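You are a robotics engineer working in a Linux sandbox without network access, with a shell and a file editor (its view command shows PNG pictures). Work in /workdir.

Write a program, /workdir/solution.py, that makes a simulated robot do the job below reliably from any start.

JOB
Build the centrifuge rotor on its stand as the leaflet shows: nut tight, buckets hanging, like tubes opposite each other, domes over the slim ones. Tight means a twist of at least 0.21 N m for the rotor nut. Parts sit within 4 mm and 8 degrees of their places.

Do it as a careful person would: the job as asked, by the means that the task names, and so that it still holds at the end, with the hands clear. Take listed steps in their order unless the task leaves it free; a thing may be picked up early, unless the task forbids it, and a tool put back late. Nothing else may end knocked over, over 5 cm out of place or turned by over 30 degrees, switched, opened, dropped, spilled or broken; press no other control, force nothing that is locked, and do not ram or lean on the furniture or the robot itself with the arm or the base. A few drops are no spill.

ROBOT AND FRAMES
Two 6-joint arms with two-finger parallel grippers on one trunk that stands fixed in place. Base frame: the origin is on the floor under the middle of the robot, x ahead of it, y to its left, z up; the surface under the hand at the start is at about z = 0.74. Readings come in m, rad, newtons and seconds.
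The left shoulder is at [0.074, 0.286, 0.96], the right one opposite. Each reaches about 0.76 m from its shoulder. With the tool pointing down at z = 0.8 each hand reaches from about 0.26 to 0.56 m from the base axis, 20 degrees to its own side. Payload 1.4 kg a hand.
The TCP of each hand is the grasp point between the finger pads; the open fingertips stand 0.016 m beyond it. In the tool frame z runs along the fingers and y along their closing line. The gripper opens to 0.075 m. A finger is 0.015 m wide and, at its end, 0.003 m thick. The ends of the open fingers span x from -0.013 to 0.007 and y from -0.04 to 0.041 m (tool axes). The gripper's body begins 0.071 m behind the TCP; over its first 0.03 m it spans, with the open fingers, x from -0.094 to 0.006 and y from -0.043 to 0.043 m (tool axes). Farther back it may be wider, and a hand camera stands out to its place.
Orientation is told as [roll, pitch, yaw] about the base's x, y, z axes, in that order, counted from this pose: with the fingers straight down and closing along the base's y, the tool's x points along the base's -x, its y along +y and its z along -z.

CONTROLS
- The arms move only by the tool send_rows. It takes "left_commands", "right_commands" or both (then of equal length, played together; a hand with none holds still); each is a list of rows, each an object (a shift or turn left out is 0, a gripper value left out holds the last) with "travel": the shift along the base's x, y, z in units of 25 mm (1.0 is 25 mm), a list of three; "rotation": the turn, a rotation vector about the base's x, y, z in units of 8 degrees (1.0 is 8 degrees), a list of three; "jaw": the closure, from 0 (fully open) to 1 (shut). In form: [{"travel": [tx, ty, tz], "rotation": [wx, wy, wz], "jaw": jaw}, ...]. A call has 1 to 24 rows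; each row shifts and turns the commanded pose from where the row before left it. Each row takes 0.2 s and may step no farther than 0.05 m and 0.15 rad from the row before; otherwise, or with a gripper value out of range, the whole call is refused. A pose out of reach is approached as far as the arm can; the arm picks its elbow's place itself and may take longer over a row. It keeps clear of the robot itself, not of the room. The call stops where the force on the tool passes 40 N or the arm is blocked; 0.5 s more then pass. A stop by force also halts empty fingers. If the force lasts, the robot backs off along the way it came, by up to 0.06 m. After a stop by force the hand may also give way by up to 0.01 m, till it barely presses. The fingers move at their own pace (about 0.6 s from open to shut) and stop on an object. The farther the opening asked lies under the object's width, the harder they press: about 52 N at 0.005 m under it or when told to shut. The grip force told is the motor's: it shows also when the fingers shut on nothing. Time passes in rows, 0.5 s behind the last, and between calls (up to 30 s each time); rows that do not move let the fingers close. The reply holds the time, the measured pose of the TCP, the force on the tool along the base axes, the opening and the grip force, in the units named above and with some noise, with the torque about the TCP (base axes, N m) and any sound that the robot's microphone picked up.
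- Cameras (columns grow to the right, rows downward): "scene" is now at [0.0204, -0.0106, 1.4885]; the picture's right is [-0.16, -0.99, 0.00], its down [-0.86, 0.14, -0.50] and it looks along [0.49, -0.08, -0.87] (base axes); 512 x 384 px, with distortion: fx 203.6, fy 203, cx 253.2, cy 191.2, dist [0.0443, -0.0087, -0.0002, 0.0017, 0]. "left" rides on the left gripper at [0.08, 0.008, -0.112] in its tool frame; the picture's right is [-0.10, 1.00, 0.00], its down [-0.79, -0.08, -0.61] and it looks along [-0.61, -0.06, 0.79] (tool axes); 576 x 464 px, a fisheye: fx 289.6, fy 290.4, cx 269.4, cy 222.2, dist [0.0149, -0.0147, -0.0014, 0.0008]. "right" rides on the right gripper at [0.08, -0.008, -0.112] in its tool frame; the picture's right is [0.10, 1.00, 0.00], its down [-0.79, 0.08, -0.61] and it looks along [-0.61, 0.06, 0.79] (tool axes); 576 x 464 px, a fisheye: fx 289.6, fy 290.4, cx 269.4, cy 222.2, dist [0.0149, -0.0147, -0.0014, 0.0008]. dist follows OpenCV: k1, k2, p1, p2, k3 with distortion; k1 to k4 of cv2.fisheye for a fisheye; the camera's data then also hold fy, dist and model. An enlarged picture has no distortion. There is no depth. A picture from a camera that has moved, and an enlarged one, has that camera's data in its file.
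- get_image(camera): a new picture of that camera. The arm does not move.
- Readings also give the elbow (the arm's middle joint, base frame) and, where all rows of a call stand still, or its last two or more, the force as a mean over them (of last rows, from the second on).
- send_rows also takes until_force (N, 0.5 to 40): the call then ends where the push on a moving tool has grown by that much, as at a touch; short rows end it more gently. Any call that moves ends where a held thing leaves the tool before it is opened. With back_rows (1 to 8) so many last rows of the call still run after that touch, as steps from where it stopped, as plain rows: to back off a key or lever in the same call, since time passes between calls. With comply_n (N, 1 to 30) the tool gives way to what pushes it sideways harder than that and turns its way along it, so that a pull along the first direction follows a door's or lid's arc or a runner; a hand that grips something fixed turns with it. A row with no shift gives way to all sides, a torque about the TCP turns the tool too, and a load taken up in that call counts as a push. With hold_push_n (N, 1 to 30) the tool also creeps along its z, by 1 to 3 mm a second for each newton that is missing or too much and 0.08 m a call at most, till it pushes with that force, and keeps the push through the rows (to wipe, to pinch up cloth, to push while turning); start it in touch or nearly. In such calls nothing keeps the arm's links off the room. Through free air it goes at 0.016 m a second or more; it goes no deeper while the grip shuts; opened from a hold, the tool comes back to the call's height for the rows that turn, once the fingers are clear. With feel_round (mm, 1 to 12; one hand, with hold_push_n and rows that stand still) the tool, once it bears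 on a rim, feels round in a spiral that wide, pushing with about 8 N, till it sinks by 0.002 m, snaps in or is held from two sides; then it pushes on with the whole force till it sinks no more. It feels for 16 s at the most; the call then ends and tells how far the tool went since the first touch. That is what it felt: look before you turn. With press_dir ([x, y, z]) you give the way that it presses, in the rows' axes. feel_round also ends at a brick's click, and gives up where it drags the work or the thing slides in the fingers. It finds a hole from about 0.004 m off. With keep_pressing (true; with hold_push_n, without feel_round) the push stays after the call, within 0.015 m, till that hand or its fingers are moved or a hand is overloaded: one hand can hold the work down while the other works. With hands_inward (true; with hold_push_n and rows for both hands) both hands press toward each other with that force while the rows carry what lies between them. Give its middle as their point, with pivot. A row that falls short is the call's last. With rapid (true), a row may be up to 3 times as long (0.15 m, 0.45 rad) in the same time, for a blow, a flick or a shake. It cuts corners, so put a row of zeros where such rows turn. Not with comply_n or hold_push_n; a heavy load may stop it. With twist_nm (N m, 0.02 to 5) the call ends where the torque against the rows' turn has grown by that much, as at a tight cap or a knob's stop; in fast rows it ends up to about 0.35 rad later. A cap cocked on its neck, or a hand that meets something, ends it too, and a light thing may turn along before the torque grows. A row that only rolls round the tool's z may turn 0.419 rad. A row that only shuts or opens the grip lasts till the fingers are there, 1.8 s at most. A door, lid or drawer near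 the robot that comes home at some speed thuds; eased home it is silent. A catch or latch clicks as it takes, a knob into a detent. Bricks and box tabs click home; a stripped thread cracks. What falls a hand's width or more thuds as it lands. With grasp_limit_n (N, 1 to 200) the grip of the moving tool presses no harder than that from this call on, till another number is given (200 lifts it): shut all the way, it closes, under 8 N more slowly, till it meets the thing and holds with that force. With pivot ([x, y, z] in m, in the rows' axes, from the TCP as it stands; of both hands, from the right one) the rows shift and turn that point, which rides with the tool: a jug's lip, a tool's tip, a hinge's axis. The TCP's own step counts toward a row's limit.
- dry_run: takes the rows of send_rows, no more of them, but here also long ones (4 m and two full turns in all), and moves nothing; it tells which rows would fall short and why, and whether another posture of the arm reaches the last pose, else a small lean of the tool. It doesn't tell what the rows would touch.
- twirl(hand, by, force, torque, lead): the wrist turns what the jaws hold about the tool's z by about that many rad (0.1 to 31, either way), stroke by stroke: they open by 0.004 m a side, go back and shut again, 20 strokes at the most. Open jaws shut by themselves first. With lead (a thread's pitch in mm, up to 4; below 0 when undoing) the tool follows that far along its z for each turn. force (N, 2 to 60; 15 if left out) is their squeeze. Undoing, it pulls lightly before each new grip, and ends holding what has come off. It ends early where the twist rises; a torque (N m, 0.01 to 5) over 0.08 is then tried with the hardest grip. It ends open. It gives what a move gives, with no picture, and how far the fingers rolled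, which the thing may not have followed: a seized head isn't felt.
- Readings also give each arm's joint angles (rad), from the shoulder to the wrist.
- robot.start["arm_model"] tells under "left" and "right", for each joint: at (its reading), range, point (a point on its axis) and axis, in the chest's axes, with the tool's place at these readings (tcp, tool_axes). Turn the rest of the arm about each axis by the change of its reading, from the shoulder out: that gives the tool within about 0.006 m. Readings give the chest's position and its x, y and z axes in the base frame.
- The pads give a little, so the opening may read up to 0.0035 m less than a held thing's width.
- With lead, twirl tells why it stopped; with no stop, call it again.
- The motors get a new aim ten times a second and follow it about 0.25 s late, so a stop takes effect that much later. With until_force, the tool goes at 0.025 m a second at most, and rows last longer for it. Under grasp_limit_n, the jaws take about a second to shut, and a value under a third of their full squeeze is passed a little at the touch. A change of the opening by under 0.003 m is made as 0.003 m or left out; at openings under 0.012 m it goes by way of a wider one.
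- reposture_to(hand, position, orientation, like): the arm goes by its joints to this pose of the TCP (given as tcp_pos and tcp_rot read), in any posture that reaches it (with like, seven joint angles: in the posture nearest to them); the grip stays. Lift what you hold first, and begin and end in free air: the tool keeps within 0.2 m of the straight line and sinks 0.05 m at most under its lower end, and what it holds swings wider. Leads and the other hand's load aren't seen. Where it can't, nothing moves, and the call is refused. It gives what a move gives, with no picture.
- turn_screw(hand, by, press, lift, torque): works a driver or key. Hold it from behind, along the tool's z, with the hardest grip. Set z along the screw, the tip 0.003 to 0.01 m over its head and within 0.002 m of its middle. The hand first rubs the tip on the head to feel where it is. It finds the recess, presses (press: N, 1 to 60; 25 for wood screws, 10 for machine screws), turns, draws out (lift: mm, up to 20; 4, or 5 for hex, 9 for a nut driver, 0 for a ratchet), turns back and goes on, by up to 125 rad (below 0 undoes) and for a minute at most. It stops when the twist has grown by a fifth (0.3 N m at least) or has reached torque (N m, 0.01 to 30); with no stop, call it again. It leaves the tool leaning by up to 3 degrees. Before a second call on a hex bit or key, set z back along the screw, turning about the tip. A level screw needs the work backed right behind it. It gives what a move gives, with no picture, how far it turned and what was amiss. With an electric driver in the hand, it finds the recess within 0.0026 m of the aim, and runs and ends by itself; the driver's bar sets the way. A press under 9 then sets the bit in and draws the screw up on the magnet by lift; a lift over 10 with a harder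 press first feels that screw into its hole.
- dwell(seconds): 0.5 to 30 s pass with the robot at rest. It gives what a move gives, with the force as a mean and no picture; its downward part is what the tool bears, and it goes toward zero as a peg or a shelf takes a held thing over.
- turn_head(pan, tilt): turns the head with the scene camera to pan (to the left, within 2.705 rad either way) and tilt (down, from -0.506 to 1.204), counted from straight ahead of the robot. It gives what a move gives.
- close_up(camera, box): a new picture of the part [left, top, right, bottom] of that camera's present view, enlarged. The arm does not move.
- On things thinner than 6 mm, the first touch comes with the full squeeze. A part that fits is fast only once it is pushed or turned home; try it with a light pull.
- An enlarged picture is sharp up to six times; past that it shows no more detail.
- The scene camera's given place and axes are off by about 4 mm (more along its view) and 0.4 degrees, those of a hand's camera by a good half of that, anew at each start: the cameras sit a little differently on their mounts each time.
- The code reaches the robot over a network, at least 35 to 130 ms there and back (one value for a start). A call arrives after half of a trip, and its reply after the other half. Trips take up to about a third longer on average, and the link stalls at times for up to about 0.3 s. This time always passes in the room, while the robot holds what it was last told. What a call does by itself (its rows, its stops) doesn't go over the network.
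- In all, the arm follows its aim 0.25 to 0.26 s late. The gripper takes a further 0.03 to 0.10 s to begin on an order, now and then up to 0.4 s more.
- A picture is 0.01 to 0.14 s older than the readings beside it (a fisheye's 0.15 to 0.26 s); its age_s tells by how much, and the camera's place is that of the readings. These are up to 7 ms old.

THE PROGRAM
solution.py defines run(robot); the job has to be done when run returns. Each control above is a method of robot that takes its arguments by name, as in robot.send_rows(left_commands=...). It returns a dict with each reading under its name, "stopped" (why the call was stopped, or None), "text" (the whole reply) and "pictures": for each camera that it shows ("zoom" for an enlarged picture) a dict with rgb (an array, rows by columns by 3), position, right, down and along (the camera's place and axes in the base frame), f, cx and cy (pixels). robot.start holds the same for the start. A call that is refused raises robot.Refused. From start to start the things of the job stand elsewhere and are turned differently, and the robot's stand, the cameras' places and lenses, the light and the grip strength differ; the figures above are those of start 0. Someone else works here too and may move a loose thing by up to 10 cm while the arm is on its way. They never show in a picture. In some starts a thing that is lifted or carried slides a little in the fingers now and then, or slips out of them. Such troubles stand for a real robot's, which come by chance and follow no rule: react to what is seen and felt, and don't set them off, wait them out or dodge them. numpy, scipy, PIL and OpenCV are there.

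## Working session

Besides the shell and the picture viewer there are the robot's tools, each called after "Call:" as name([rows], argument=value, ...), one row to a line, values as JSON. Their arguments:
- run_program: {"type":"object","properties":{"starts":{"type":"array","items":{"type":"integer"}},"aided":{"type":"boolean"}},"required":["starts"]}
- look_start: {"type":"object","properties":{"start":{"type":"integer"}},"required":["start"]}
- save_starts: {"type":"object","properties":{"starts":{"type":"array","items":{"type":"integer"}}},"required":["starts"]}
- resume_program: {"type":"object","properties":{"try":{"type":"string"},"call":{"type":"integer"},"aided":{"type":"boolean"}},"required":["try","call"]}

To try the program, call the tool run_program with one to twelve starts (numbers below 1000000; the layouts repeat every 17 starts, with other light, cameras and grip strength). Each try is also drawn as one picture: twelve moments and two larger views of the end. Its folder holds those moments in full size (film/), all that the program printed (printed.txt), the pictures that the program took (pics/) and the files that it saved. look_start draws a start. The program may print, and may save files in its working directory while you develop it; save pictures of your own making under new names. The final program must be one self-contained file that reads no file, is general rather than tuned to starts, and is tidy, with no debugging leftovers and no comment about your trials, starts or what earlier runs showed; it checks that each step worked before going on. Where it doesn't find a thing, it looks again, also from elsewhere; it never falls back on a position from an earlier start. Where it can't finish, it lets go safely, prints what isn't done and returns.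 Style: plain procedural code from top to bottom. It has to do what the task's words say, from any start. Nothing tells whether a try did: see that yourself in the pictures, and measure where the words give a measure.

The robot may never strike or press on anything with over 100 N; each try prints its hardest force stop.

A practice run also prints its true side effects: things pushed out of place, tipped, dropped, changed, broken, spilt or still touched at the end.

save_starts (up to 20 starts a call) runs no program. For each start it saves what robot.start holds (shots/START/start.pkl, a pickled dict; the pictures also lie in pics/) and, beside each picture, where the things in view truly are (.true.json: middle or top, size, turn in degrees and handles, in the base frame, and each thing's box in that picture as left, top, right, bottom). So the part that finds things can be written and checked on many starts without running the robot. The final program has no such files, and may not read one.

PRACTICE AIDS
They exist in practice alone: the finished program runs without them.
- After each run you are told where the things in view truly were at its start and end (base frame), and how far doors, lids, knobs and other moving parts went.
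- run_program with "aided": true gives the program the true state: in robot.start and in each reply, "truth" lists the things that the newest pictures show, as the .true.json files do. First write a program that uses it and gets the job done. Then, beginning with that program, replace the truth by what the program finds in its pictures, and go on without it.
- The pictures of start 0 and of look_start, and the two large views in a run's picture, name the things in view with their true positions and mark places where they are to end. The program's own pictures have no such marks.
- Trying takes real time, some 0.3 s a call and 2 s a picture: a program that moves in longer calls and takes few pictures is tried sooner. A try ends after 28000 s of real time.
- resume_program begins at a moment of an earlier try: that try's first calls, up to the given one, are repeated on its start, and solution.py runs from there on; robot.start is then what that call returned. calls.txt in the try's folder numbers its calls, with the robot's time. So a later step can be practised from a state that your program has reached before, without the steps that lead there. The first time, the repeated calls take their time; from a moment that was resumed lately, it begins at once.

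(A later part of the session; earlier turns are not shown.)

```bash
cd /workdir && cat src/c_vision.py
```

```text
# ---------------------------------------------------------------- what is known of the things

def add_thing(kind, pose, spread, hand=None):
    """Starts to track a thing. Its pose is in the base frame, or in the tool's while a hand has it."""
    size = len(world['cov'])
    world['cov'] = np.pad(world['cov'], (0, 6))
    thing = dict(SHAPES[kind], kind=kind, slot=slice(size, size + 6), mounted=False, keyed=False)
    world['things'].append(thing)
    set_pose(thing, pose, spread, hand)
    return thing


def set_pose(thing, pose, spread, hand=None):
    """Forgets where a thing was, and expects it within the spread of this pose."""
    world['cov'][thing['slot']] = world['cov'][:, thing['slot']] = 0
    thing.update(pose=pose, hand=hand, match=None, doubt=np.zeros(6))
    doubt(thing, spread)


def doubt(thing, spread):
    """Allows for a thing having moved: (sideways, up, tilt, turn) in mm and degrees."""
    sideways, up, tilt, turn = spread
    sigma = np.array([sideways * MM, sideways * MM, up * MM, tilt * DEG, tilt * DEG, turn * DEG])
    thing['doubt'] = np.hypot(thing['doubt'], sigma)
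    world['cov'][thing['slot'], thing['slot']] += own_covariance(thing, sigma)


def own_covariance(thing, sigma):
    axes = np.kron(np.eye(2), thing['pose'][:3, :3])
    return axes * sigma ** 2 @ axes.T


def forget(thing):
    world['things'] = [other for other in world['things'] if other is not thing]


def known(thing):
    return any(other is thing for other in world['things'])


def of_kind(kind, mounted=None):
    return [thing for thing in world['things'] if thing['kind'] == kind and mounted in (None, thing['mounted'])]


def snapshot():
    return world['errors'].copy(), world['cov'].copy(), [(thing, dict(thing)) for thing in world['things']]


def restore(state):
    world.update(errors=state[0], cov=state[1], things=[thing for thing, _ in state[2]])
    for thing, contents in state[2]:
        thing.update(contents)


def pose_of(thing, tool):
    return tool @ thing['pose'] if thing['hand'] else thing['pose']


def loosen_arm(side, reading):
    """Lets the posture's own error fade as the arm moves on."""
    step = twist_between(world['looked from'][side], reading)
    kept = np.exp(-0.02 - np.linalg.norm(step[:3]) / 0.25 - np.linalg.norm(step[3:]) / 1.2) ** 0.5
    rest = np.arange(ARM_SLOT[side].stop - 6, ARM_SLOT[side].stop)
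    world['errors'][rest] *= kept
    world['cov'][rest] *= kept
    world['cov'][:, rest] *= kept
    world['cov'][rest, rest] += (1 - kept ** 2) * ARM_SPREAD[-6:] ** 2
    world['looked from'][side] = reading
    for thing in world['things']:
        if not thing['hand']:
            world['cov'][thing['slot'], thing['slot']] += np.diag([1, 1, 0.1, 0, 0, 0]) * (1 - kept) * MM ** 2


# ---------------------------------------------------------------- pictures

def camera_pose(picture):
    axes = np.c_[picture['right'], picture['down'], picture['along']]
    return frame(picture['position'], Rotation.from_matrix(axes).as_matrix())


def project(picture, camera, points):
    """Pixels of points; those behind the camera land far outside the picture."""
    x, y, z = np.moveaxis((points - camera[:3, 3]) @ camera[:3, :3], -1, 0)
    if 'dist' in picture:
        radius = np.maximum(np.hypot(x, y), 1e-9)
        angle = np.arctan2(radius, z)
        scale = angle * np.polyval(np.r_[picture['dist'][::-1], 1], np.minimum(angle, 1.2) ** 2) / radius
    else:
        scale = 1 / np.maximum(z, 1e-4)
    return np.stack([picture['f'] * x * scale + picture['cx'], picture.get('fy', picture['f']) * y * scale + picture['cy']], -1)


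def lookup(image, pixels):
    return cv2.remap(image, pixels.astype(np.float32), None, cv2.INTER_LINEAR)


def free_of_gripper(side, picture):
    """1 where the picture shows the room, 0 on the own gripper and in the lens's dark corners."""
    rows, columns = picture['rgb'].shape[:2]
    free = np.zeros((rows, columns), np.uint8)
    free[3:-3, 3:-3] = 1
    if 'dist' in picture:
        y, x = np.ogrid[:rows, :columns]
        free[np.hypot(x - picture['cx'], y - picture['cy']) > 1.03 * picture['f']] = 0
    half = opening(side) / MM / 2
    slices = [[[[x, sign * y, z] for x in (far - 1.5, 7) for y in (half - 1, half + thickness + 1.5)]
               for z, far, thickness in np.vstack([FINGER[0] + [1, 0, 0], FINGER[1:], [-70, -80, 16]])] for sign in (1, -1)]
    solids = [a + b for finger in slices for a, b in zip(finger, finger[1:])]
    solids += [[[x, y, z] for x in (-94, 8) for y in (-50, 0, 50) for z in (-58, -110)]]
    for solid in solids:
        pixels = project(picture, world['mount'][side], placed(world['fingers'][side]['pose'], np.array(solid) * MM))
        cv2.fillConvexPoly(free, cv2.convexHull(np.clip(pixels, -9000, 9000).round().astype(np.int32)), 0)
    return free.astype(np.float32)


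def prepare(side, picture):
    """Adds the tool's reading, the gradients and the fields of edge direction at three blurs."""
    picture = dict(picture, side=side, reading=camera_pose(picture) @ np.linalg.inv(world['mount'][side]))
    picture['smooth'] = cv2.GaussianBlur(picture['rgb'].astype(np.float32), (0, 0), 1.0)
    level = cv2.blur(cv2.blur(picture['smooth'].mean(2), (15, 15)), (15, 15))[..., None] + 20
    gx, gy = (cv2.Sobel(picture['smooth'], cv2.CV_32F, dx, 1 - dx, scale=1 / 8) / level for dx in (1, 0))
    picture.update(gx=gx, gy=gy, free=free_of_gripper(side, picture))
    gx, gy = gx - cv2.blur(gx, (13, 13)), gy - cv2.blur(gy, (13, 13))
    xx, xy, yy = (cv2.transform(a * b, np.ones((1, 3))) for a, b in ((gx, gx), (gx, gy), (gy, gy)))
    strength = np.sqrt(xx + yy) + 1e-6
    weight = (strength / (cv2.dilate(strength, np.ones((7, 7))) + 0.012)) ** 3
    if not world['fingers'][side]['doubt'].any():
        weight *= picture['free']
    field = np.dstack([xx - yy, 2 * xy]) * (weight / strength ** 2)[..., None]
    picture['fields'] = [cv2.GaussianBlur(field, (0, 0), blur) * np.hypot(1, blur) for blur in (4, 2, 0.8)]
    return picture


def viewpoint(picture):
    """The true poses of the tool and its camera, as far as they are known."""
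    tool = true_pose(picture['side'], picture['reading'])
    return tool, tool @ world['mount'][picture['side']]


def hidden(points, eye, thing, pose):
    """Which points the thing's solids hide from the eye."""
    inside = 0.5 * MM
    start = (points - pose[:3, 3]) @ pose[:3, :3]
    ray = (eye - points) @ pose[:3, :3] + 1e-9
    radius, foot, top = thing['walls'].T[:, :, None]
    a, b = (ray[:, :2] ** 2).sum(1), (start[:, :2] * ray[:, :2]).sum(1)
    half = np.sqrt(np.maximum(b * b - a * ((start[:, :2] ** 2).sum(1) - (radius - inside) ** 2), 0))
    levels = np.sort([(foot + inside - start[:, 2]) / ray[:, 2], (top - inside - start[:, 2]) / ray[:, 2]], axis=0)
    behind = np.maximum((-b - half) / a, levels[0]).clip(0) < np.minimum((half - b) / a, levels[1]).clip(None, 1)
    low, high = (thing['boxes'][:, None, 0] + inside - start) / ray, (thing['boxes'][:, None, 1] - inside - start) / ray
    boxed = np.minimum(low, high).max(2).clip(0) < np.maximum(low, high).min(2).clip(None, 1)
    return behind.any(0) | boxed.any(0)


def contour(thing, pose, eye, keys_only):
    """A thing's own edges and the outlines of its walls, without those that it hides itself."""
    local = (eye - pose[:3, 3]) @ pose[:3, :3]
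    pins = [moved(pin, outline((local - pin[:3, 3]) @ pin[:3, :3], 4, 27, 39, 1.2)) for pin in thing['pins']]
    edges = np.vstack([thing['keys']] + pins)
    if not keys_only:
        keys = [edges[::2 if pins else 1]] if thing['keyed'] else []
        edges = np.vstack([thing['edges']] + [outline(local, *wall) for wall in thing['walls'] / MM] + keys)
    return edges[~hidden(placed(pose, edges[:, :3]), eye, thing, pose)]


def visible_edges(picture, thing, keys_only=False):
    tool, camera = viewpoint(picture)
    pose, eye = pose_of(thing, tool), camera[:3, 3]
    edges = contour(thing, pose, eye, keys_only)
    points = placed(pose, edges[:, :3])
    pixels = project(picture, camera, points)
    shown = lookup(picture['free'], pixels[None])[0] > 0.9
    if thing['kind'] == 'fingers':
        shown = ((pixels > 3) & (pixels < np.array(picture['free'].shape[::-1]) - 3)).all(1) & (opening(picture['side']) > 0.0745)
    if thing['kind'].endswith('tube') and not thing['hand']:
        shown &= points[:, 2] > TABLE + 0.065
    for other in world['things']:
        if other['slot'] != thing['slot'] and other['hand'] in (None, picture['side']) and shown.any():
            shown[shown] = ~hidden(points[shown], eye, other, pose_of(other, tool))
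    return edges[shown]


def linearised(picture, thing, edges):
    """Pixels and normals of a thing's edges, and how the pixels move with the thing and with the arm's errors."""
    tool, camera = viewpoint(picture)
    pose = pose_of(thing, tool)
    points = placed(pose, edges[:, :3])
    pixels = project(picture, camera, points)
    slope = np.stack([project(picture, camera, points + step) - pixels for step in 1e-5 * np.eye(3)], 1) / 1e-5
    normals = unit(np.einsum('nk,nkp->np', edges[:, 3:] @ pose[:3, :3].T, slope))[:, ::-1] * [1, -1]
    slope = slope.transpose(0, 2, 1)
    own = np.concatenate([slope, np.cross((points - pose[:3, 3])[:, None], slope)], 2)
    if thing['hand']:
        return pixels, normals, own @ np.kron(np.eye(2), tool[:3, :3]), np.zeros((len(edges), 2, ARM_SIZE))
    arm = -np.concatenate([slope, np.cross((points - tool[:3, 3])[:, None], slope)], 2)
    return pixels, normals, own, arm @ error_basis(picture['side'], picture['reading'])


def facing(normals):
    """Edge directions in the form of the picture's fields."""
    return np.c_[normals[:, 0] ** 2 - normals[:, 1] ** 2, 2 * normals[:, 0] * normals[:, 1]].astype(np.float32)


def best_shift(picture, pixels, normals, slopes, covariance):
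    """Searches widely for the change of state that lays the edges best on the picture's."""
    rng = np.random.default_rng(0)
    some = rng.permutation(len(pixels))[:240]
    pixels, normals, slopes = pixels[some], normals[some], slopes[some]
    variance, axes = np.linalg.eigh(covariance)
    root = axes * np.sqrt(variance.clip(0))
    _, sizes, modes = np.linalg.svd(np.einsum('np,npk->nk', normals, slopes) @ root / np.sqrt(len(some)), full_matrices=False)
    modes = root @ modes[:6][sizes[:6] > 0.5].T
    if not modes.size:
        return np.zeros(len(root))
    moves = (slopes @ modes).astype(np.float32)
    tries = rng.normal(size=(1500, modes.shape[1])) * rng.uniform(0.3, 1.4, (1500, 1))
    for level, jitter in ((0, 3.0), (0, 2.0), (1, 1.2), (2, 0.6), (2, 0)):
        found = lookup(picture['fields'][level], pixels + np.tensordot(tries.astype(np.float32), moves, (1, 2)))
        score = found.reshape(len(tries), -1) @ facing(normals).ravel() / len(some) - 0.004 * (tries ** 2).sum(1)
        best = tries[np.argsort(-score)[:25]]
        tries = np.repeat(best, 16, 0)
        tries = np.vstack([best, tries + rng.normal(size=tries.shape) * np.minimum(jitter / sizes[:modes.shape[1]], 0.6)])
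    return modes @ tries[0]


def gradients(picture, pixels, normals, steps):
    """The picture's gradient across and along each edge, at these steps along its normal."""
    probes = pixels[:, None] + normals[:, None] * steps[:, None]
    gx, gy = lookup(picture['gx'], probes), lookup(picture['gy'], probes)
    nx, ny = normals.T[:, :, None, None]
    return np.linalg.norm(gx * nx + gy * ny, axis=2), np.linalg.norm(gy * nx - gx * ny, axis=2)


def edge_offsets(picture, pixels, normals, window):
    """How far along each normal the picture has a fitting edge, and whether it has one."""
    steps = np.arange(-np.ceil(window) - 0.5, np.ceil(window) + 0.6, 0.5)
    across, along = gradients(picture, pixels, normals, steps)
    before, here, after = across[:, :-2], across[:, 1:-1], across[:, 2:]
    peaks = (here > before) & (here >= after) & (here > 2.2 * along[:, 1:-1]) & (here > 0.012)
    score = peaks * np.sqrt(here) * np.exp(-0.5 * (steps[1:-1] / (0.6 * window)) ** 2)
    best = np.arange(len(pixels)), score.argmax(1)
    between = (before[best] - after[best]) / np.minimum(before[best] - 2 * here[best] + after[best], -1e-9)
    return steps[1:-1][best[1]] + 0.25 * between.clip(-1, 1), score[best] > 0


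def shift_state(before, change):
    errors, poses = before
    world['errors'] = errors + change[:len(errors)]
    for thing, pose in poses:
        thing['pose'] = nudged(pose, change[thing['slot']])


def in_view(picture, things):
    views = [(thing, visible_edges(picture, thing)) for thing in things if thing['hand'] in (None, picture['side'])]
    return [(thing, edges) for thing, edges in views if len(edges) >= 16]


def fit(picture, things):
    """Lays the things' edges on the picture's: an iterated Kalman step on their poses and the arm's errors.

    Each thing's 'match' becomes the share of its edges that were found, or None if it is not in view.
    """
    arm, cov = ARM_SLOT[picture['side']], world['cov']
    before = world['errors'].copy(), [(thing, thing['pose']) for thing in world['things']]
    change = np.zeros(len(cov))
    views = in_view(picture, things)
    steady = [(thing, edges) for thing, edges in views if not thing['hand'] and not thing['doubt'].any()]
    if steady:
        parts = [linearised(picture, thing, edges) for thing, edges in steady]
        slopes = [np.zeros((len(part[0]), 2, len(cov))) for part in parts]
        for (thing, _), part, slope in zip(steady, parts, slopes):
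            slope[..., thing['slot']], slope[..., arm] = part[2:]
        change = best_shift(picture, np.vstack([p[0] for p in parts]), np.vstack([p[1] for p in parts]), np.vstack(slopes), cov)
        shift_state(before, change)
    for thing, edges in views:
        if thing['doubt'].any():
            spread = own_covariance(thing, thing['doubt'])
            change[thing['slot']] += best_shift(picture, *linearised(picture, thing, edges)[:3], spread)
    shift_state(before, change)
    for thing in things:
        thing['match'] = None
    views = in_view(picture, [thing for thing, _ in views])
    for window in (4, 3, 2, 2, 2, 1.5):
        information, pull = np.zeros_like(cov), np.zeros(len(cov))
        for thing, edges in views:
            pixels, normals, own, by_arm = linearised(picture, thing, edges)
            slope = np.einsum('np,npk->nk', normals, np.concatenate([own, by_arm], 2))
            per_mm = np.linalg.norm(slope[:, :3], axis=1) * MM
            scale = max(1, 0.35 * np.median(per_mm))
            offsets, found = edge_offsets(picture, pixels, normals, window * scale)
            thing['match'] = np.mean(found & (abs(offsets) < 1.5 * scale))
            if window < 3 and thing['match'] < MATCH:
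                continue
            weight = found / (1 + (2.5 * offsets / window / scale) ** 2) / (0.4 ** 2 + (0.15 * per_mm) ** 2) / (1 + len(edges) / 30)
            slots = np.r_[thing['slot'], arm]
            information[np.ix_(slots, slots)] += slope.T * weight @ slope
            pull[slots] += slope.T @ (weight * offsets)
        after = np.linalg.solve(np.eye(len(cov)) + cov @ information, cov)
        change = after @ (pull + information @ change)
        shift_state(before, change)
    world['cov'] = (after + after.T) / 2
    for thing, _ in views:
        if thing['match'] >= MATCH:
            thing['doubt'] = np.zeros(6)


def key_score(picture, thing, edges, slack):
    """How well a thing's keys lie on the picture's edges when all may shift together by the slack (pixels)."""
    shifts = np.stack(np.meshgrid(*[np.arange(-slack, slack + 1)] * 2), -1).reshape(-1, 1, 2)
    pixels, normals, _, _ = linearised(picture, thing, edges)
    return (lookup(picture['fields'][2], pixels + shifts) * facing(normals)).sum((1, 2)).max()


def pin_score(picture, thing, edges, slack):
    """The same for the faint pins, which count only for what they show beyond the plain wall below them."""
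    strengths = []
    for drop in (0, 22, 34):
        pixels, normals, _, _ = linearised(picture, thing, edges - np.r_[drop * MM * UP, 0, 0, 0])
        across, along = gradients(picture, pixels, normals, np.arange(-slack, slack + 1))
        strength = (across - 1.5 * along).max(1).clip(0)
        strengths.append(strength / (strength + 0.01))
    return (strengths[0] - np.maximum(*strengths[1:])).sum()


def find_turn(picture, thing, slack=2):
    """Tries every turn of a thing that has keys and takes the one that fits best, if it stands out."""
    angles = np.arange(0, thing['period'], 2.5 * DEG)
    trials = [dict(thing, pose=thing['pose'] @ frame([0, 0, 0], turned(angle))) for angle in angles]
    views = [(trial, visible_edges(picture, trial, keys_only=True)) for trial in trials]
    score = pin_score if thing['pins'] else key_score
    scores = np.array([score(picture, *view, slack) / np.sqrt(len(view[1])) if len(view[1]) > 8 else 0 for view in views])
    others = scores[abs(wrapped(angles - angles[scores.argmax()], thing['period'])) > 14 * DEG]
    if scores.max() > (max(1.3 * others.max(), 1.2) if thing['pins'] else 0):
        thing.update(pose=trials[scores.argmax()]['pose'], keyed=True)
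        doubt(thing, (0, 0, 0, 3))


def colour_masks(picture):
    """For each colour, where the picture has it outside the things that are known."""
    tool, camera = viewpoint(picture)
    table = np.stack(np.meshgrid(np.arange(0.3, 0.6, 0.01), np.arange(-0.5, 0.45, 0.01), [TABLE]), -1)[:, :, 0]
    pixels = project(picture, camera, table)
    shades = lookup(picture['smooth'], pixels)[lookup(picture['free'], pixels) > 0.9]
    if len(shades) < 50:
        shades = picture['smooth'][picture['free'] > 0]
    white = np.median(shades[shades.sum(1) >= np.median(shades.sum(1))], axis=0)
    tint = np.log((picture['smooth'] + 8) / (white + 8)) @ np.float32([[1 / 3, 1, 0], [1 / 3, -1, -1], [1 / 3, 0, 1]])
    return {name: cv2.inRange(tint, *limits) / np.float32(255) * picture['free'] for name, limits in COLOURS.items()}


def unexplained(picture):
    tool, camera = viewpoint(picture)
    left = picture['free'].copy()
    for thing in world['things']:
        if seen(thing) and thing['hand'] in (None, picture['side']):
            for radius, foot, top in thing['walls'] / MM:
                rims = np.r_[ring(radius, foot), ring(radius, top)][:, :3]
                pixels = project(picture, camera, placed(pose_of(thing, tool), rims))
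                cv2.fillConvexPoly(left, cv2.convexHull(np.clip(pixels, -9000, 9000).round().astype(np.int32)), 0)
    return left


def colour_score(picture, masks, left, part, places):
    """How well the colours agree with the part standing at each of the places: 1 at best."""
    camera = viewpoint(picture)[1]
    poses = frame(places, turned(np.arctan2(*(camera[:3, 3] - places).T[1::-1])))
    shares = [lookup(masks[colour] * left, project(picture, camera, placed(poses, points))).mean(1)
              for colour, points in part['marks'] + [(part['marks'][0][0], part['clear'])]]
    return np.minimum(shares[0], 2 * shares[-2]) - 0.8 * shares[-1]


def room_for(kind, places):
    """Whether a part could stand at each of the places without overlapping a known one."""
    free = np.ones(len(places), bool)
    for other in world['things']:
        if not other['hand'] and not other['mounted']:
            least = min(SHAPES[kind]['radius'], 0.04) + min(other['radius'], 0.04) - 6 * MM
            free &= np.linalg.norm(places[:, :2] - other['pose'][:2, 3], axis=1) > least
    return free


def likely_places(picture, masks, left, kind):
    """Places on the table where the colours speak for a thing of this kind, the best first."""
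    part, camera = SHAPES[kind], viewpoint(picture)[1]
    colour, points = part['marks'][0]
    foot = TABLE + (4 * MM if kind.endswith('tube') else 0)
    places = np.stack(np.meshgrid(np.arange(0.2, 0.78, 0.005), np.arange(-0.64, 0.55, 0.005), [foot]), -1).reshape(-1, 3)
    places = places[(np.linalg.norm(places - camera[:3, 3], axis=1) < 0.55) & room_for(kind, places)]
    pixels = project(picture, camera, places + points[:, 2].mean() * UP)
    places = places[lookup(cv2.blur(masks[colour] * left, (25, 25)), pixels[None])[0] > 0.05]
    score = colour_score(picture, masks, left, part, places) if len(places) else np.zeros(1)
    best = []
    while len(best) < 5 and score.max() > 0.6:
        best.append(places[score.argmax()])
        score[np.linalg.norm(places - best[-1], axis=1) < 0.03] = 0
    return best


def discover(picture):
    """Looks for the things that are still missing, by colour, and keeps those whose edges fit."""
    masks = colour_masks(picture)
    for kind, count in COUNTS.items():
        left = unexplained(picture)
        for place in likely_places(picture, masks, left, kind) if len(of_kind(kind)) < count else []:
            if len(of_kind(kind)) == count or not room_for(kind, place[None])[0]:
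                continue
            before = snapshot()
            thing = add_thing(kind, frame(place), (5, 0.5, 1.5, 0) if kind.endswith('tube') else (5, 0.2, 0.1, 0))
            world['cov'][thing['slot'], thing['slot']] += own_covariance(thing, np.array([0.05, 0.05, 0, 0, 0, 0]))
            if kind == 'yoke':
                find_turn(picture, thing, slack=6)
            fit(picture, [thing])
            place = thing['pose'][None, :3, 3]
            if (thing['match'] or 0) > MATCH + 0.1 and colour_score(picture, masks, left, thing, place)[0] > 0.6:
                left = unexplained(picture)
            else:
                restore(before)


def look(side, focus=None, radius=0.075):
    """Takes a picture, of everything or enlarged on a ball round the focus, and fits the known things to it."""
    time.sleep(0.3)
    lens, camera = world['lens'][side], tool_now(side) @ world['mount'][side]
    half = np.inf if focus is None else lens['f'] * np.arctan(radius / np.linalg.norm(focus - camera[:3, 3]))
    if half > 190:
        picture = world['robot'].get_image(camera=side)['pictures'][side]
    else:
        middle = np.clip(project(lens, camera, focus), half, lens['size'] - half)
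        picture = world['robot'].close_up(camera=side, box=np.r_[middle - half, middle + half].tolist())['pictures']['zoom']
    if world['fingers'][side]['doubt'].any():
        fit(prepare(side, picture), [world['fingers'][side]])
    picture = prepare(side, picture)
    world['bias'][side] += 0.15 * (np.linalg.inv(world['reading'][side]) @ picture['reading'])[:3, 3]
    world['reading'][side] = picture['reading']
    loosen_arm(side, picture['reading'])
    fit(picture, world['things'])
    return picture


def look_again(picture, thing, spread):
    """Searches a picture more widely for a thing that fits it poorly, and keeps the better fit."""
    before, match = snapshot(), thing['match'] or 0
    if match < 0.62:
        doubt(thing, spread)
        fit(picture, [thing])
        if (thing['match'] or 0) < max(match + 0.1, MATCH + 0.1):
            restore(before)


def look_at(side, thing, spread):
    """An enlarged look at one thing, which may have moved by the spread."""
    picture = look(side, point_on(thing, 700 * thing['height']), max(0.08, 1.15 * thing['radius']))
    look_again(picture, thing, spread)
    return picture


def missed(thing):
    """Whether the last picture should have shown a thing and did not."""
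    return thing['match'] is not None and thing['match'] < MATCH


def seen(thing):
    return thing['match'] is not None and thing['match'] >= MATCH


def point_on(thing, height):
    """The point of a thing's axis at this height (mm) over its foot."""
    pose = tool_now(thing['hand']) @ thing['pose'] if thing['hand'] else thing['pose']
    return pose[:3, 3] + height * MM * pose[:3, 2]
```

```bash
cd /workdir && cat src/d_motion.py src/e_plan.py
```

```text
# ---------------------------------------------------------------- keeping clear

def columns(skip=()):
    """Everything that stands, as upright columns: x, y, radius, top."""
    found = list(world['rack'].values())
    for thing in world['things']:
        if not thing['hand'] and not any(thing is other for other in skip):
            found += [[*thing['pose'][:2, 3], radius, thing['pose'][2, 3] + top] for radius, _, top in thing['walls']]
            for low, high in thing['boxes']:
                middle = placed(thing['pose'], (low + high)[None] / 2)[0]
                found.append([*middle[:2], np.linalg.norm((high - low)[:2]) / 2, thing['pose'][2, 3] + high[2]])
    return np.array(found + [[0, 0, 9, TABLE]])


def hand_points(gap):
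    """Points on the underside of the fingers (first array) and of the rest of the hand, in the tool frame."""
    half = gap / MM / 2
    fingers = [[x, sign * y, z] for z, far, thickness in FINGER for sign in (1, -1)
               for x, y in ((6, half), (6, half + thickness), (min(far - 3, 1.7 * far), half + thickness / 3))]
    body = [[x, y, -68] for x in (-94, -44, 6) for y in (-50, 0, 50)] + [[x, 0, -115] for x in (30, 55)]
    camera = [[87 + x, y, -121 + z] for x, z in ((16, 0), (0, 16), (-16, 0), (0, -16)) for y in (-20, 0, 20)]
    return np.array(fingers) * MM, np.array(body + camera) * MM


def gaps(points, solids):
    """How far each point lies beside each column and above it."""
    beside = np.hypot(points[..., None, 0] - solids[:, 0], points[..., None, 1] - solids[:, 1]) - solids[:, 2]
    return beside, points[..., None, 2] - solids[:, 3]


def clearance(poses, gap, skip=()):
    """How far the hand stays from other things and the trunk at each pose. The fingers' height is known best."""
    solids = np.vstack([columns(skip), [0, 0, 0.16, 2]])
    least = []
    for points, trust in zip(hand_points(gap), (5, 1)):
        beside, above = gaps(placed(poses, points), solids)
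        least.append(np.maximum(beside, trust * above).min((-1, -2)))
    return np.minimum(*least)


def held_by(side):
    return next((thing for thing in world['things'] if thing['hand'] == side and thing['kind'] != 'fingers'), None)


def lift_needed(side, poses):
    """How much higher each pose must be for the hand and its load to pass well over everything."""
    points, load = np.vstack(hand_points(0.075)), held_by(side)
    radii = np.zeros(len(points))
    if load:
        points, radii = np.vstack([points, load['pose'][:3, 3]]), np.r_[radii, load['radius']]
    beside, above = gaps(placed(poses, points), columns())
    return np.where(beside - radii[:, None] < 0.03, OVERHEAD - above, 0).max((-1, -2)).clip(0)


# ---------------------------------------------------------------- moving

def command(side, steps, jaw=None, **options):
    """Sends twists as rows. Returns why the robot stopped, or None."""
    rows = [dict(travel=(step[:3] / 0.025).tolist(), rotation=(step[3:] / (8 * DEG)).tolist()) for step in steps]
    if jaw is not None:
        rows[0]['jaw'] = jaw
    for first in range(0, len(rows), 24):
        note(world['robot'].send_rows(**{side + '_commands': rows[first:first + 24]}, **options))
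        stop = world['reply']['stopped'] or ('out of reach' if 'out of reach' in world['reply']['text'] else None)
        if stop:
            break
    return stop


def follow(side, poses, pace=0.03, jaw=None, rest=3, **options):
    """Moves the tool through true poses in straight legs of at most pace metres a row, and lets it come to rest."""
    readings = [world['reading'][side]] + [reading_for(side, pose) for pose in poses]
    steps = []
    for start, goal in zip(readings, readings[1:]):
        leg = twist_between(start, goal)
        count = int(max(np.linalg.norm(leg[:3]) / pace, np.linalg.norm(leg[3:]) / 0.14)) + 1
        steps += [leg / count] * count
    return command(side, steps + [np.zeros(6)] * rest, jaw, **options)


def miss(side, goal):
    """How far the tool is from a pose, counting a degree as 1.5 mm."""
    error = twist_between(tool_now(side), goal)
    return np.linalg.norm(np.r_[error[:3], error[3:] * 1.5 * MM / DEG])


def settle(side, goal, within=1 * MM, tries=4, pace=0.02):
    """Moves straight to a pose and works off what the soft joints leave over."""
    for _ in range(tries):
        if miss(side, goal) < within or follow(side, [goal], pace):
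            break
    return miss(side, goal) < 3 * within


def rise(side, goal):
    """Goes straight up to a pose; a load first takes up some of the way."""
    for _ in range(3):
        if goal[2, 3] - tool_now(side)[2, 3] < 6 * MM or follow(side, [goal]):
            break
    return goal[2, 3] - tool_now(side)[2, 3] < 12 * MM


def travel(side, goal, gap=None):
    """Goes up, over everything that is in the way, and to the goal or as far above it as clears its neighbours.

    Empty fingers open to the gap on the way.
    """
    start = tool_now(side)
    leg = twist_between(start, goal)
    count = int(max(np.linalg.norm(leg[:2]) / 0.033, np.linalg.norm(leg[3:]) / 0.11)) + 2
    shares = np.linspace(0, 1, count + 1)
    poses = np.array([nudged(start, leg * share) for share in shares - 0.08 * np.sin(2 * np.pi * shares)])
    needed = poses[:, 2, 3] + lift_needed(side, poses)
    heights = [min(needed[:k + 2].max(), needed[max(k - 1, 0):].max()) for k in range(count + 1)]
    path = [raised(pose, height - pose[2, 3]) for pose, height in zip(poses, heights)]
    jaw = None if gap is None or held_by(side) else jaw_for(gap)
    return rise(side, path[0]) and not follow(side, path[1:], 0.048, jaw)


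def jaw_for(gap):
    return float(np.clip(1 - gap / 0.075, 0, 1))


def open_to(side, gap):
    command(side, [np.zeros(6)], jaw_for(gap))


def shut(side, force):
    command(side, [np.zeros(6)], 1.0, grasp_limit_n=force)


def park(side):
    pose = frame([0.26, 0.45 * SIGN[side], 1.02], tool_axes(0.15, 0))
    if miss(side, pose) > 0.04:
        travel(side, pose, 0.075)


def take_turn(side):
    """Sends the other arm out of the way."""
    park('left' if side == 'right' else 'right')


# ---------------------------------------------------------------- choosing a grip

# Per part: its width at the grip and the fingertips' height over its foot (mm), and the squeeze (N).
GRIPS = {'yoke': (42, 19.5, 200), 'nut': (31, 4.5, 30), 'bucket': (50, 77.5, 40), 'dome': (51, 38, 20),
         'yellow adapter': (42.8, 81, 30), 'blue adapter': (42.8, 81, 30), 'slim tube': (21.6, 103, 20), 'wide tube': (34.6, 103, 20)}
TILTS = np.arange(8, 62, 4) * DEG
HEADINGS = np.arange(-150, 151, 5) * DEG


def make_seat(kind, support, over, offset, entry, release=1, turn=0):
    """Where a part belongs, in mm: upright, at an offset from a point on the axis of its support.

    The part first meets the support at the entry's height over the seat, and is let go at the release's.
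    """
    return dict(kind=kind, support=support, over=over, offset=np.array(offset, float), entry=entry, release=release, turn=turn)


def seat_pose(seat):
    yaw = yaw_of(seat['support']['pose']) + seat['turn']
    return frame(point_on(seat['support'], seat['over']) + turned(yaw) @ seat['offset'] * MM, turned(yaw))


def gap_for(kind):
    return (GRIPS[kind][0] + 15) * MM


def grip_pose(kind, foot, tilt, heading):
    """The fingers' pose round a part that stands upright on this foot point."""
    axes = tool_axes(tilt, heading)
    tip = foot + np.multiply.outer(GRIPS[kind][1] * MM + 5 * MM * np.sin(tilt), UP)
    return frame(tip - axes @ [1 * MM, 0, 16 * MM], axes)


def all_grips(kind, foot):
    return grip_pose(kind, foot, *(grid.ravel() for grid in np.meshgrid(TILTS, HEADINGS, indexing='ij')))


def outward(side, point):
    return np.arctan2(point[1] - 0.3 * SIGN[side], point[0] - 0.06)


def distance_from(side, pose):
    return np.hypot(pose[0, 3] - 0.06, pose[1, 3] - 0.3 * SIGN[side])


def grip_room(side, kind, foot, lift, skip):
    """For each tilt and heading: 1 where the hand has ample reach and room, from the grip up to the lift; 0 at the limit."""
    poses, usual = all_grips(kind, foot), grip_pose(kind, foot, 0.6, outward(side, foot))
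    offset = twist_between(usual, reading_for(side, usual))
    readings = frame(poses[:, :3, 3] + offset[:3], rotation(offset[3:]) @ poses[:, :3, :3])
    room = np.minimum(posture(side, readings)[2], posture(side, raised(readings, lift))[2]) / 0.3
    some = room > -0.3
    room[some] = np.minimum(room[some], clearance(poses[some], gap_for(kind), skip) / 0.015)
    return np.minimum(room, 1).reshape(len(TILTS), -1)


def grip_scores(side, kind, foot, lift, skip):
    """The room, less a little for an unusual tilt or heading."""
    return grip_room(side, kind, foot, lift, skip) - 0.08 * (HEADINGS - outward(side, foot)) ** 2 - 0.25 * abs(TILTS[:, None] - 0.4)


def view_blocked(side, thing):
    """For each tilt and heading: whether other things hide a thing's top from the hand that comes down on it."""
    eyes = (raised(all_grips(thing['kind'], thing['pose'][:3, 3]), 0.02) @ world['mount'][side])[:, None, :3, 3]
    top = point_on(thing, 1000 * thing['height'])
    beside, above = gaps(top + (eyes - top) * np.linspace(0.2, 1, 6)[:, None], columns([thing]))
    return (np.maximum(beside, above) < 4 * MM).any((1, 2)).reshape(len(TILTS), -1)


def take_scores(side, thing):
    foot, near = thing['pose'][:3, 3], columns([thing])
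    near = near[np.linalg.norm(near[:, :2] - foot[:2], axis=1) - near[:, 2] < thing['radius'] + 0.04]
    lift = max(near[:, 3].max() + 0.015 - foot[2], 0.04)
    return grip_scores(side, thing['kind'], foot, lift, [thing]) - 0.35 * view_blocked(side, thing)


def plan_grip(side, thing, seat):
    """The tilt and the headings for taking a thing and for setting it into its seat that leave the most room."""
    goal, take = seat_pose(seat), take_scores(side, thing)
    put = grip_scores(side, thing['kind'], goal[:3, 3] + (seat['release'] + 1) * MM * UP, (seat['entry'] + 15) * MM, [thing])
    turn = HEADINGS - HEADINGS[:, None]
    score = np.minimum(take[:, :, None], put[:, None]) + 0.2 * (take[:, :, None] + put[:, None]) - 9 * (abs(turn) > 2.8)
    if thing['period']:
        score -= 9 * (abs(wrapped(turn - yaw_of(goal) + yaw_of(thing['pose']), thing['period'])) > 2.6 * DEG)
    tilt, first, second = np.unravel_index(score.argmax(), score.shape)
    return dict(side=side, thing=thing, seat=seat, score=score.max(), tilt=TILTS[tilt], take=HEADINGS[first], put=HEADINGS[second])


def plan_move(thing, seat):
    """A plan for the nearer arm, or for the other one if that has more room."""
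    near, far = sorted(SIGN, key=lambda side: distance_from(side, thing['pose']))
    plan = plan_grip(near, thing, seat)
    return plan if plan['score'] > 0.3 else max(plan, plan_grip(far, thing, seat), key=lambda plan: plan['score'])


def urgency(plan):
    """Far seats and far parts come first, so that the hand need not pass over the near ones."""
    far = 3 * distance_from(plan['side'], seat_pose(plan['seat'])) + distance_from(plan['side'], plan['thing']['pose'])
    return min(plan['score'], 0.8) + 0.1 * plan['score'] + far
```

```bash
cd /workdir && cat src/f_steps.py src/z_run.py
```

```text
# ---------------------------------------------------------------- finding the parts

# Where a hand goes to look over the table: x, y to its own side, z, tilt, heading to its own side.
LOOKOUTS = [(0.31, 0.28, 1.04, 0.25, 0), (0.33, 0.12, 1.02, 0.3, -0.5), (0.40, 0.27, 1.04, 0.6, 0),
            (0.28, 0.27, 0.99, 0.05, 0), (0.33, 0.44, 1.03, 0.3, -0.3), (0.40, 0.15, 1.03, 0.5, 0.4)]


class Unfinished(Exception):
    """The job cannot be taken further."""


def loose(thing):
    return not thing['hand'] and not thing['mounted']


def review(side):
    """Looks over the table: drops the loose things that are not where they were, and adds those that are new."""
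    picture = look(side)
    eye = viewpoint(picture)[1][:3, 3]
    near = [thing for thing in world['things'] if loose(thing) and np.linalg.norm(point_on(thing, 50) - eye) < 0.45]
    doubtful = [thing for thing, edges in in_view(picture, near) if missed(thing) and len(edges) > 0.4 * len(thing['edges'])]
    for thing in doubtful:
        look_at(side, thing, (6, 0.2, 0.1, 3 * thing['keyed']))
        if missed(thing):
            forget(thing)
    discover(look(side) if doubtful else picture)
    for thing in [thing for thing in world['things'] if seen(thing) and loose(thing)]:
        if thing['kind'].endswith('tube'):
            world['rack'][thing['slot'].start] = [*thing['pose'][:2, 3], 0.038, TABLE + 0.063]
        if thing['period'] and not thing['keyed'] and np.linalg.norm(point_on(thing, 70) - eye) < 0.55:
            enlarged = look(side, point_on(thing, 70), 0.08)
            if seen(thing):
                find_turn(enlarged, thing)
                fit(enlarged, [thing])


def ready(kind):
    return [thing for thing in of_kind(kind) if thing['keyed'] or not thing['period']]


def search(kinds, sides):
    """Looks from one place after another till all things of these kinds are known."""
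    for x, y, z, tilt, heading in LOOKOUTS:
        for side in sides:
            if all(len(ready(kind)) == COUNTS[kind] for kind in kinds):
                return
            take_turn(side)
            travel(side, frame([x, y * SIGN[side], z], tool_axes(tilt, heading * SIGN[side])), 0.075)
            review(side)


def find_stand(sides):
    search(['stand'], sides)
    if not ready('stand'):
        raise Unfinished('the stand was not found')
    return ready('stand')[0]


# ---------------------------------------------------------------- taking a part

def holds(side, kind):
    return -5 < opening(side) / MM - GRIPS[kind][0] < 2


def close_in(side, thing, tilt, heading, heights):
    """Brings the open fingers down round a thing, looking at it from each height (mm). False if it is not there."""
    def goal(height):
        pose = grip_pose(thing['kind'], point_on(thing, 1000 * thing['height']) - thing['height'] * UP, tilt, heading)
        return raised(pose, height * MM) @ np.linalg.inv(world['fingers'][side]['pose'])

    for height in heights:
        settle(side, goal(height), tries=1)
        look_at(side, thing, (4, 0.5, 0.5, 2 * thing['keyed']))
        if missed(thing):
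            return False
    return settle(side, goal(0), 1.2 * MM)


def grasp(side, thing):
    """Shuts the fingers on a thing and tracks it in the hand from here on."""
    shut(side, GRIPS[thing['kind']][2])
    if not holds(side, thing['kind']):
        open_to(side, gap_for(thing['kind']))
        return False
    set_pose(thing, np.linalg.inv(tool_now(side)) @ thing['pose'], (1.5, 1.5, 1.5, 2 * thing['keyed']), side)
    thing['mounted'] = False
    return True


def back_off(side, height=0.04):
    follow(side, [raised(tool_now(side), height)], 0.02)


def take(plan):
    side, thing, tilt, heading = (plan[key] for key in ('side', 'thing', 'tilt', 'take'))
    depth = thing['height'] / MM - GRIPS[thing['kind']][1]
    take_turn(side)
    arrived = travel(side, raised(grip_pose(thing['kind'], thing['pose'][:3, 3], tilt, heading), (depth + 45) * MM), gap_for(thing['kind']))
    review(side)
    if not arrived or not known(thing) or not known(plan['seat']['support']):
        return False
    if take_scores(side, thing)[TILTS == tilt, HEADINGS == heading][0] < min(plan['score'] / 1.4 - 0.35, 0.2):
        return False
    if close_in(side, thing, tilt, heading, (depth + 12, 2)) and grasp(side, thing):
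        return True
    back_off(side, (depth + 40) * MM)
    forget(thing)
    return False


# ---------------------------------------------------------------- setting a part in

def carry_pose(plan, height):
    """The tool's pose that has the held part upright and this high (mm) over its seat."""
    thing, goal = plan['thing'], seat_pose(plan['seat'])
    back = np.linalg.inv(thing['pose'])
    yaw = plan['put'] - np.arctan2(-back[0, 1], back[1, 1])
    if thing['period']:
        yaw -= wrapped(yaw - yaw_of(goal), thing['period'])
    return frame(goal[:3, 3] + height * MM * UP, turned(yaw)) @ back


def off_seat(thing, seat, height=0):
    """How far a part is from its seat: sideways at this height over its foot and upward (mm), and its lean (degrees)."""
    foot, goal = point_on(thing, 0), seat_pose(seat)[:3, 3]
    lean = np.arccos(min((point_on(thing, 1000) - foot)[2], 1))
    return np.linalg.norm((point_on(thing, height) - goal)[:2]) / MM, (foot - goal)[2] / MM, lean / DEG


def look_at_joint(plan):
    """Looks at the held part and its support together. False if one of them is not where it should be."""
    side, thing, seat = plan['side'], plan['thing'], plan['seat']
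    doubt(thing, (0.7, 0.7, 1, thing['keyed']))
    top, low = point_on(thing, 1000 * thing['height']), seat_pose(seat)[:3, 3] + (seat['entry'] - 30) * MM * UP
    picture = look(side, (top + low) / 2, max(np.linalg.norm(top - low) / 2 + 0.025, 0.075, 1.15 * thing['radius']))
    look_again(picture, thing, (5, 6, 6, 4 * thing['keyed']))
    look_again(picture, seat['support'], (4, 1, 1, 2 * seat['support']['keyed']))
    return seen(thing) and not missed(seat['support'])


def line_up(plan):
    """Brings the held part to just over the mouth of its seat."""
    side, thing, seat = plan['side'], plan['thing'], plan['seat']

    def there(height, tolerance):
        sideways, up, lean = off_seat(thing, seat)
        return sideways < tolerance and lean < 1.5 * tolerance and -3 < up - height < 5

    for step, (height, tolerance) in enumerate(((16, 3), (8, 0.9), (5, 1), (5, 1.4), (5, 1.8), (5, 2.2))):
        for _ in range(4):
            if there(seat['entry'] + height, tolerance) or follow(side, [carry_pose(plan, seat['entry'] + height)], 0.02):
                break
        if not holds(side, thing['kind']):
            return False
        if look_at_joint(plan) and step and there(seat['entry'] + height, tolerance + 0.3):
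            return True
    return False


def wiggle(side):
    """Circles a little, so that a part that bears on a rim slides off it into the hole."""
    angles = np.arange(17) * np.pi / 4
    radii = 5 * MM * np.sin(np.linspace(0, np.pi, 17)) ** 0.7
    path = np.c_[radii * np.cos(angles), radii * np.sin(angles), np.zeros((17, 4))]
    return command(side, list(np.diff(path, axis=0)) + [np.zeros(6)] * 3)


def lower(plan):
    """Lowers the held part into its seat; past the mouth the seat guides it. False if something holds it up."""
    side, thing, seat = plan['side'], plan['thing'], plan['seat']
    behind, wiggled = 0, False
    while (height := off_seat(thing, seat)[1]) > seat['release'] + 1.5:
        step = min(height - seat['release'], 8 if height > seat['entry'] - 10 else 24)
        goal = carry_pose(plan, height - step) if height > seat['entry'] else raised(tool_now(side), -step * MM)
        if follow(side, [goal], 0.008):
            return False
        behind = max(behind + step - height + off_seat(thing, seat)[1], 0)
        if behind > 7:
            if wiggled or wiggle(side):
                return height < seat['release'] + 3
            behind, wiggled = behind / 2, True
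    return True


def sits(thing, seat):
    sideways, up, lean = off_seat(thing, seat, 700 * thing['height'])
    return not missed(thing) and sideways < 4 and abs(up) < 3.5 and lean < 6


def let_go(side, thing, seat):
    """Opens the fingers, draws back and sees whether the part then sits in its seat."""
    yaw = yaw_of(tool_now(side) @ thing['pose'])
    open_to(side, gap_for(thing['kind']))
    set_pose(thing, frame(seat_pose(seat)[:3, 3], turned(yaw)), (1.5, 2, 1.5, 2 * thing['keyed']))
    for height in (0.04, 0.03):
        back_off(side, height)
        look_at(side, thing, (5, 8, 8, 4 * thing['keyed']))
        if sits(thing, seat):
            return True
    return False


def set_in(plan):
    """Carries the held part to its seat. False if it was lost on the way or does not sit there."""
    side, thing, seat = plan['side'], plan['thing'], plan['seat']
    for _ in range(5):
        arrived = travel(side, carry_pose(plan, seat['entry'] + 25))
        if arrived and holds(side, thing['kind']) and line_up(plan) and lower(plan):
            look_at_joint(plan)
            if holds(side, thing['kind']) and off_seat(thing, seat)[1] < seat['release'] + 3.5:
                return let_go(side, thing, seat)
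        if not holds(side, thing['kind']):
            forget(thing)
            return False
        if missed(seat['support']) and loose(seat['support']):
            forget(seat['support'])
            review(side)
            seat['support'] = find_stand([side])
    raise Unfinished(f"the {thing['kind']} does not go into its place")


def filled(seat):
    return any(np.linalg.norm(thing['pose'][:3, 3] - seat_pose(seat)[:3, 3]) < 0.03 for thing in of_kind(seat['kind'], True))


def fill(seats, sides):
    """Puts a part of the right kind into each of the seats."""
    for _ in range(len(seats) + 6):
        empty = [seat for seat in seats if not filled(seat)]
        if not empty:
            return
        search({seat['kind'] for seat in empty}, sides)
        if not known(empty[0]['support']):
            empty[0]['support'] = find_stand(sides)
        plans = [plan_move(thing, seat) for seat in empty for thing in ready(seat['kind']) if loose(thing)]
        if not plans:
            raise Unfinished(f"a {empty[0]['kind']} was not found")
        plan = max(plans, key=urgency)
        if take(plan):
            plan['thing']['mounted'] = set_in(plan)
    if not all(map(filled, seats)):
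        raise Unfinished(f"a {seats[0]['kind']} could not be put into its place")


# ---------------------------------------------------------------- making room

def room_beside_rotor(places):
    """How far places on the table lie from where the yoke's arms and the buckets will be."""
    ends = placed(of_kind('stand')[0]['pose'], np.array(QUARTERS)[:, :, 0] * 0.072)
    return np.linalg.norm(places[..., None, :2] - ends[:, :2], axis=-1).min(-1) - 0.044


def free_seat(thing):
    """A spot on the table, between other loose parts, that has much room round it and is not far from the thing."""
    stand, = of_kind('stand')
    parts = np.array([other['pose'][:3, 3] for other in world['things'] if loose(other) and other is not stand])
    spots = np.vstack([(share * parts + (1 - share) * parts[:, None]).reshape(-1, 3) for share in (0, 0.2, 0.35, 0.5)])
    room = np.minimum(gaps(spots, columns([thing])[:-1])[0].min(1), room_beside_rotor(spots) - 0.015)
    effort = 0.05 * np.linalg.norm(spots - point_on(thing, 0), axis=1) + (spots[:, 0] - 0.5).clip(0)
    spot = spots[np.argmax(np.minimum(room, 0.07) - effort)]
    return make_seat(thing['kind'], stand, 0, (spot - point_on(stand, 0)) @ stand['pose'][:3, :3] * [1, 1, 0] / MM, 4, 0)


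def make_room():
    """Moves the loose parts aside that stand where the rotor will reach."""
    for _ in range(4):
        find_stand(['left', 'right'])
        close = [thing for thing in world['things'] if loose(thing) and thing['kind'] in ('yellow adapter', 'blue adapter', 'dome', 'bucket')
                 and room_beside_rotor(thing['pose'][:3, 3]) < thing['radius'] + 6 * MM]
        if not close:
            return
        plan = plan_move(close[0], free_seat(close[0]))
        if take(plan):
            set_in(plan)


# ---------------------------------------------------------------- the nut

def plan_strokes(nut):
    """The arm and tilt that allow the longest strokes about the nut, and the headings of a clockwise stroke."""
    options = []
    for side in SIGN:
        room = grip_room(side, 'nut', point_on(nut, 0), 0.01, [nut] + of_kind('yoke') + of_kind('stand'))
        for tilt, row in zip(TILTS, room):
            for run in np.split(np.arange(len(row)), np.flatnonzero(np.diff(row > 0.4)) + 1):
                if row[run[0]] > 0.4:
                    headings = HEADINGS[run[max(len(run) - 27, 0) // 2:][:27]]
                    options.append((np.ptp(headings) - 2 * abs(tilt - 0.45), side, tilt, headings))
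    if not options:
        raise Unfinished('no hand can turn the nut')
    _, side, tilt, headings = max(options, key=lambda option: option[0])
    return side, tilt, np.linspace(headings[-1], headings[0], int(np.ptp(headings) / 0.13) + 2)


def grip_nut(side, nut, tilt, headings, force):
    """Swings the open fingers back round the nut to the start of a stroke and shuts them."""
    foot = point_on(of_kind('yoke')[0], 30)
    foot[2] = max(point_on(nut, 1)[2], foot[2] + 3 * MM)
    poses = grip_pose('nut', foot, tilt, headings) @ np.linalg.inv(world['fingers'][side]['pose'])
    follow(side, poses[np.argmin([miss(side, pose) for pose in poses])::-1])
    if not settle(side, poses[0], 1.8 * MM, tries=3):
        return False
    shut(side, force)
    return holds(side, 'nut')


def about_stud(side, angles):
    """The tool's present pose turned clockwise about the stud by each angle, and a little lower."""
    axis = point_on(of_kind('yoke')[0], 30)
    return frame(axis - np.outer(angles, UP) * 0.4 * MM, turned(-angles)) @ frame(-axis) @ tool_now(side)


def tighten(side, sweep):
    """Turns on in small steps till the torque has risen enough. Returns the torque."""
    torques = [0]
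    for pose in about_stud(side, np.arange(3 * DEG, sweep, 3 * DEG)):
        if follow(side, [pose], rest=4):
            break
        torques.append(world['reply'][side + '_torque'][2])
        if min(torques[-2:]) > TIGHT or torques[-1] > TIGHT + 0.12:
            break
    return torques[-1]


def screw_down(nut):
    """Runs the nut down stroke by stroke, and tightens it once it lies on the hub."""
    yoke, = of_kind('yoke')
    side, tilt, headings = plan_strokes(nut)
    middle = headings[len(headings) // 2]
    take_turn(side)
    travel(side, raised(grip_pose('nut', point_on(nut, 0), tilt, middle), 0.05), gap_for('nut'))
    if not close_in(side, nut, tilt, middle, (25, 6)):
        raise Unfinished('the nut is not on its stud')
    stopped, torque = False, 0
    for _ in range(int(60 / np.ptp(headings))):
        last = stopped and (point_on(nut, 0) - point_on(yoke, 30))[2] < 1.5 * MM
        if grip_nut(side, nut, tilt, headings, 200 if last else 20):
            if last:
                torque = tighten(side, np.ptp(headings))
            else:
                stopped = follow(side, about_stud(side, headings[0] - headings[1:]), rest=0, twist_nm=0.25 if stopped else 0.14)
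        open_to(side, 0.042)
        doubt(nut, (0.3, 0.5, 0.5, 0))
        doubt(yoke, (0.2, 0.1, 0.1, 0.3))
        look(side, point_on(nut, 5), 0.06)
        if torque > TIGHT:
            back_off(side)
            print(f'The nut is tightened with {torque:.2f} N m.')
            return
    raise Unfinished('the nut does not get tight')


# ---------------------------------------------------------------- the job

def begin(robot):
    start = robot.start
    world.update(robot=robot, things=[], rack={}, reading={}, bias={side: np.zeros(3) for side in SIGN},
                 errors=np.zeros(2 * ARM_SIZE), cov=block_diag(*map(arm_covariance, SIGN)))
    note(start)
    world['lens'] = {side: dict(start['pictures'][side], rgb=None, size=np.array(start['pictures'][side]['rgb'].shape[1::-1])) for side in SIGN}
    world['looked from'] = {side: world['reading'][side] for side in SIGN}
    world['mount'] = {side: np.linalg.inv(world['reading'][side]) @ camera_pose(start['pictures'][side]) for side in SIGN}
    world['fingers'] = {side: add_thing('fingers', np.eye(4), (2, 2, 0.2, 0.2), side) for side in SIGN}


def survey():
    search([kind for kind in COUNTS if kind not in ('stand', 'yoke', 'bucket')], ['right'])
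    search(['stand', 'yoke', 'bucket'], ['left'])


def mount_yoke():
    make_room()
    fill([make_seat('yoke', find_stand(['left', 'right']), 85, [0, 0, 0], entry=44)], ['left', 'right'])
    of_kind('stand')[0]['mounted'] = True


def fasten_nut():
    fill([make_seat('nut', of_kind('yoke')[0], 37, [0, 0, 0], entry=7, release=0)], ['right', 'left'])
    screw_down(of_kind('nut')[0])


def hang_buckets():
    make_room()
    fill([make_seat('bucket', of_kind('yoke')[0], 12, [75, 0, -67.3], entry=73, turn=k * np.pi / 2) for k in range(4)], ['left', 'right'])


def insert_adapters():
    """Like adapters go into opposite buckets; the pair that is harder to reach gets no domes later."""
    middle = of_kind('yoke')[0]['pose'][:2, 3]
    buckets = sorted(of_kind('bucket'), key=lambda bucket: np.arctan2(*(bucket['pose'][:2, 3] - middle)))
    farthest = np.argmax([distance_from('right', bucket['pose']) for bucket in buckets])
    kinds = ['blue adapter', 'yellow adapter']
    fill([make_seat(kinds[(k - farthest) % 2], bucket, 88, [0, 0, -82.7], entry=83, release=4)
          for k, bucket in enumerate(buckets)], ['right', 'left'])


def insert_tubes():
    fill([make_seat(kind, adapter, 95, [0, 0, -88.9], entry=89)
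          for kind, holder in (('wide tube', 'blue adapter'), ('slim tube', 'yellow adapter')) for adapter in of_kind(holder)], ['right', 'left'])


def put_on_domes():
    buckets = [min(of_kind('bucket'), key=lambda bucket: np.linalg.norm(bucket['pose'][:3, 3] - tube['pose'][:3, 3]))
               for tube in of_kind('slim tube')]
    fill([make_seat('dome', bucket, 88, [0, 0, -10], entry=47) for bucket in buckets], ['right', 'left'])
```

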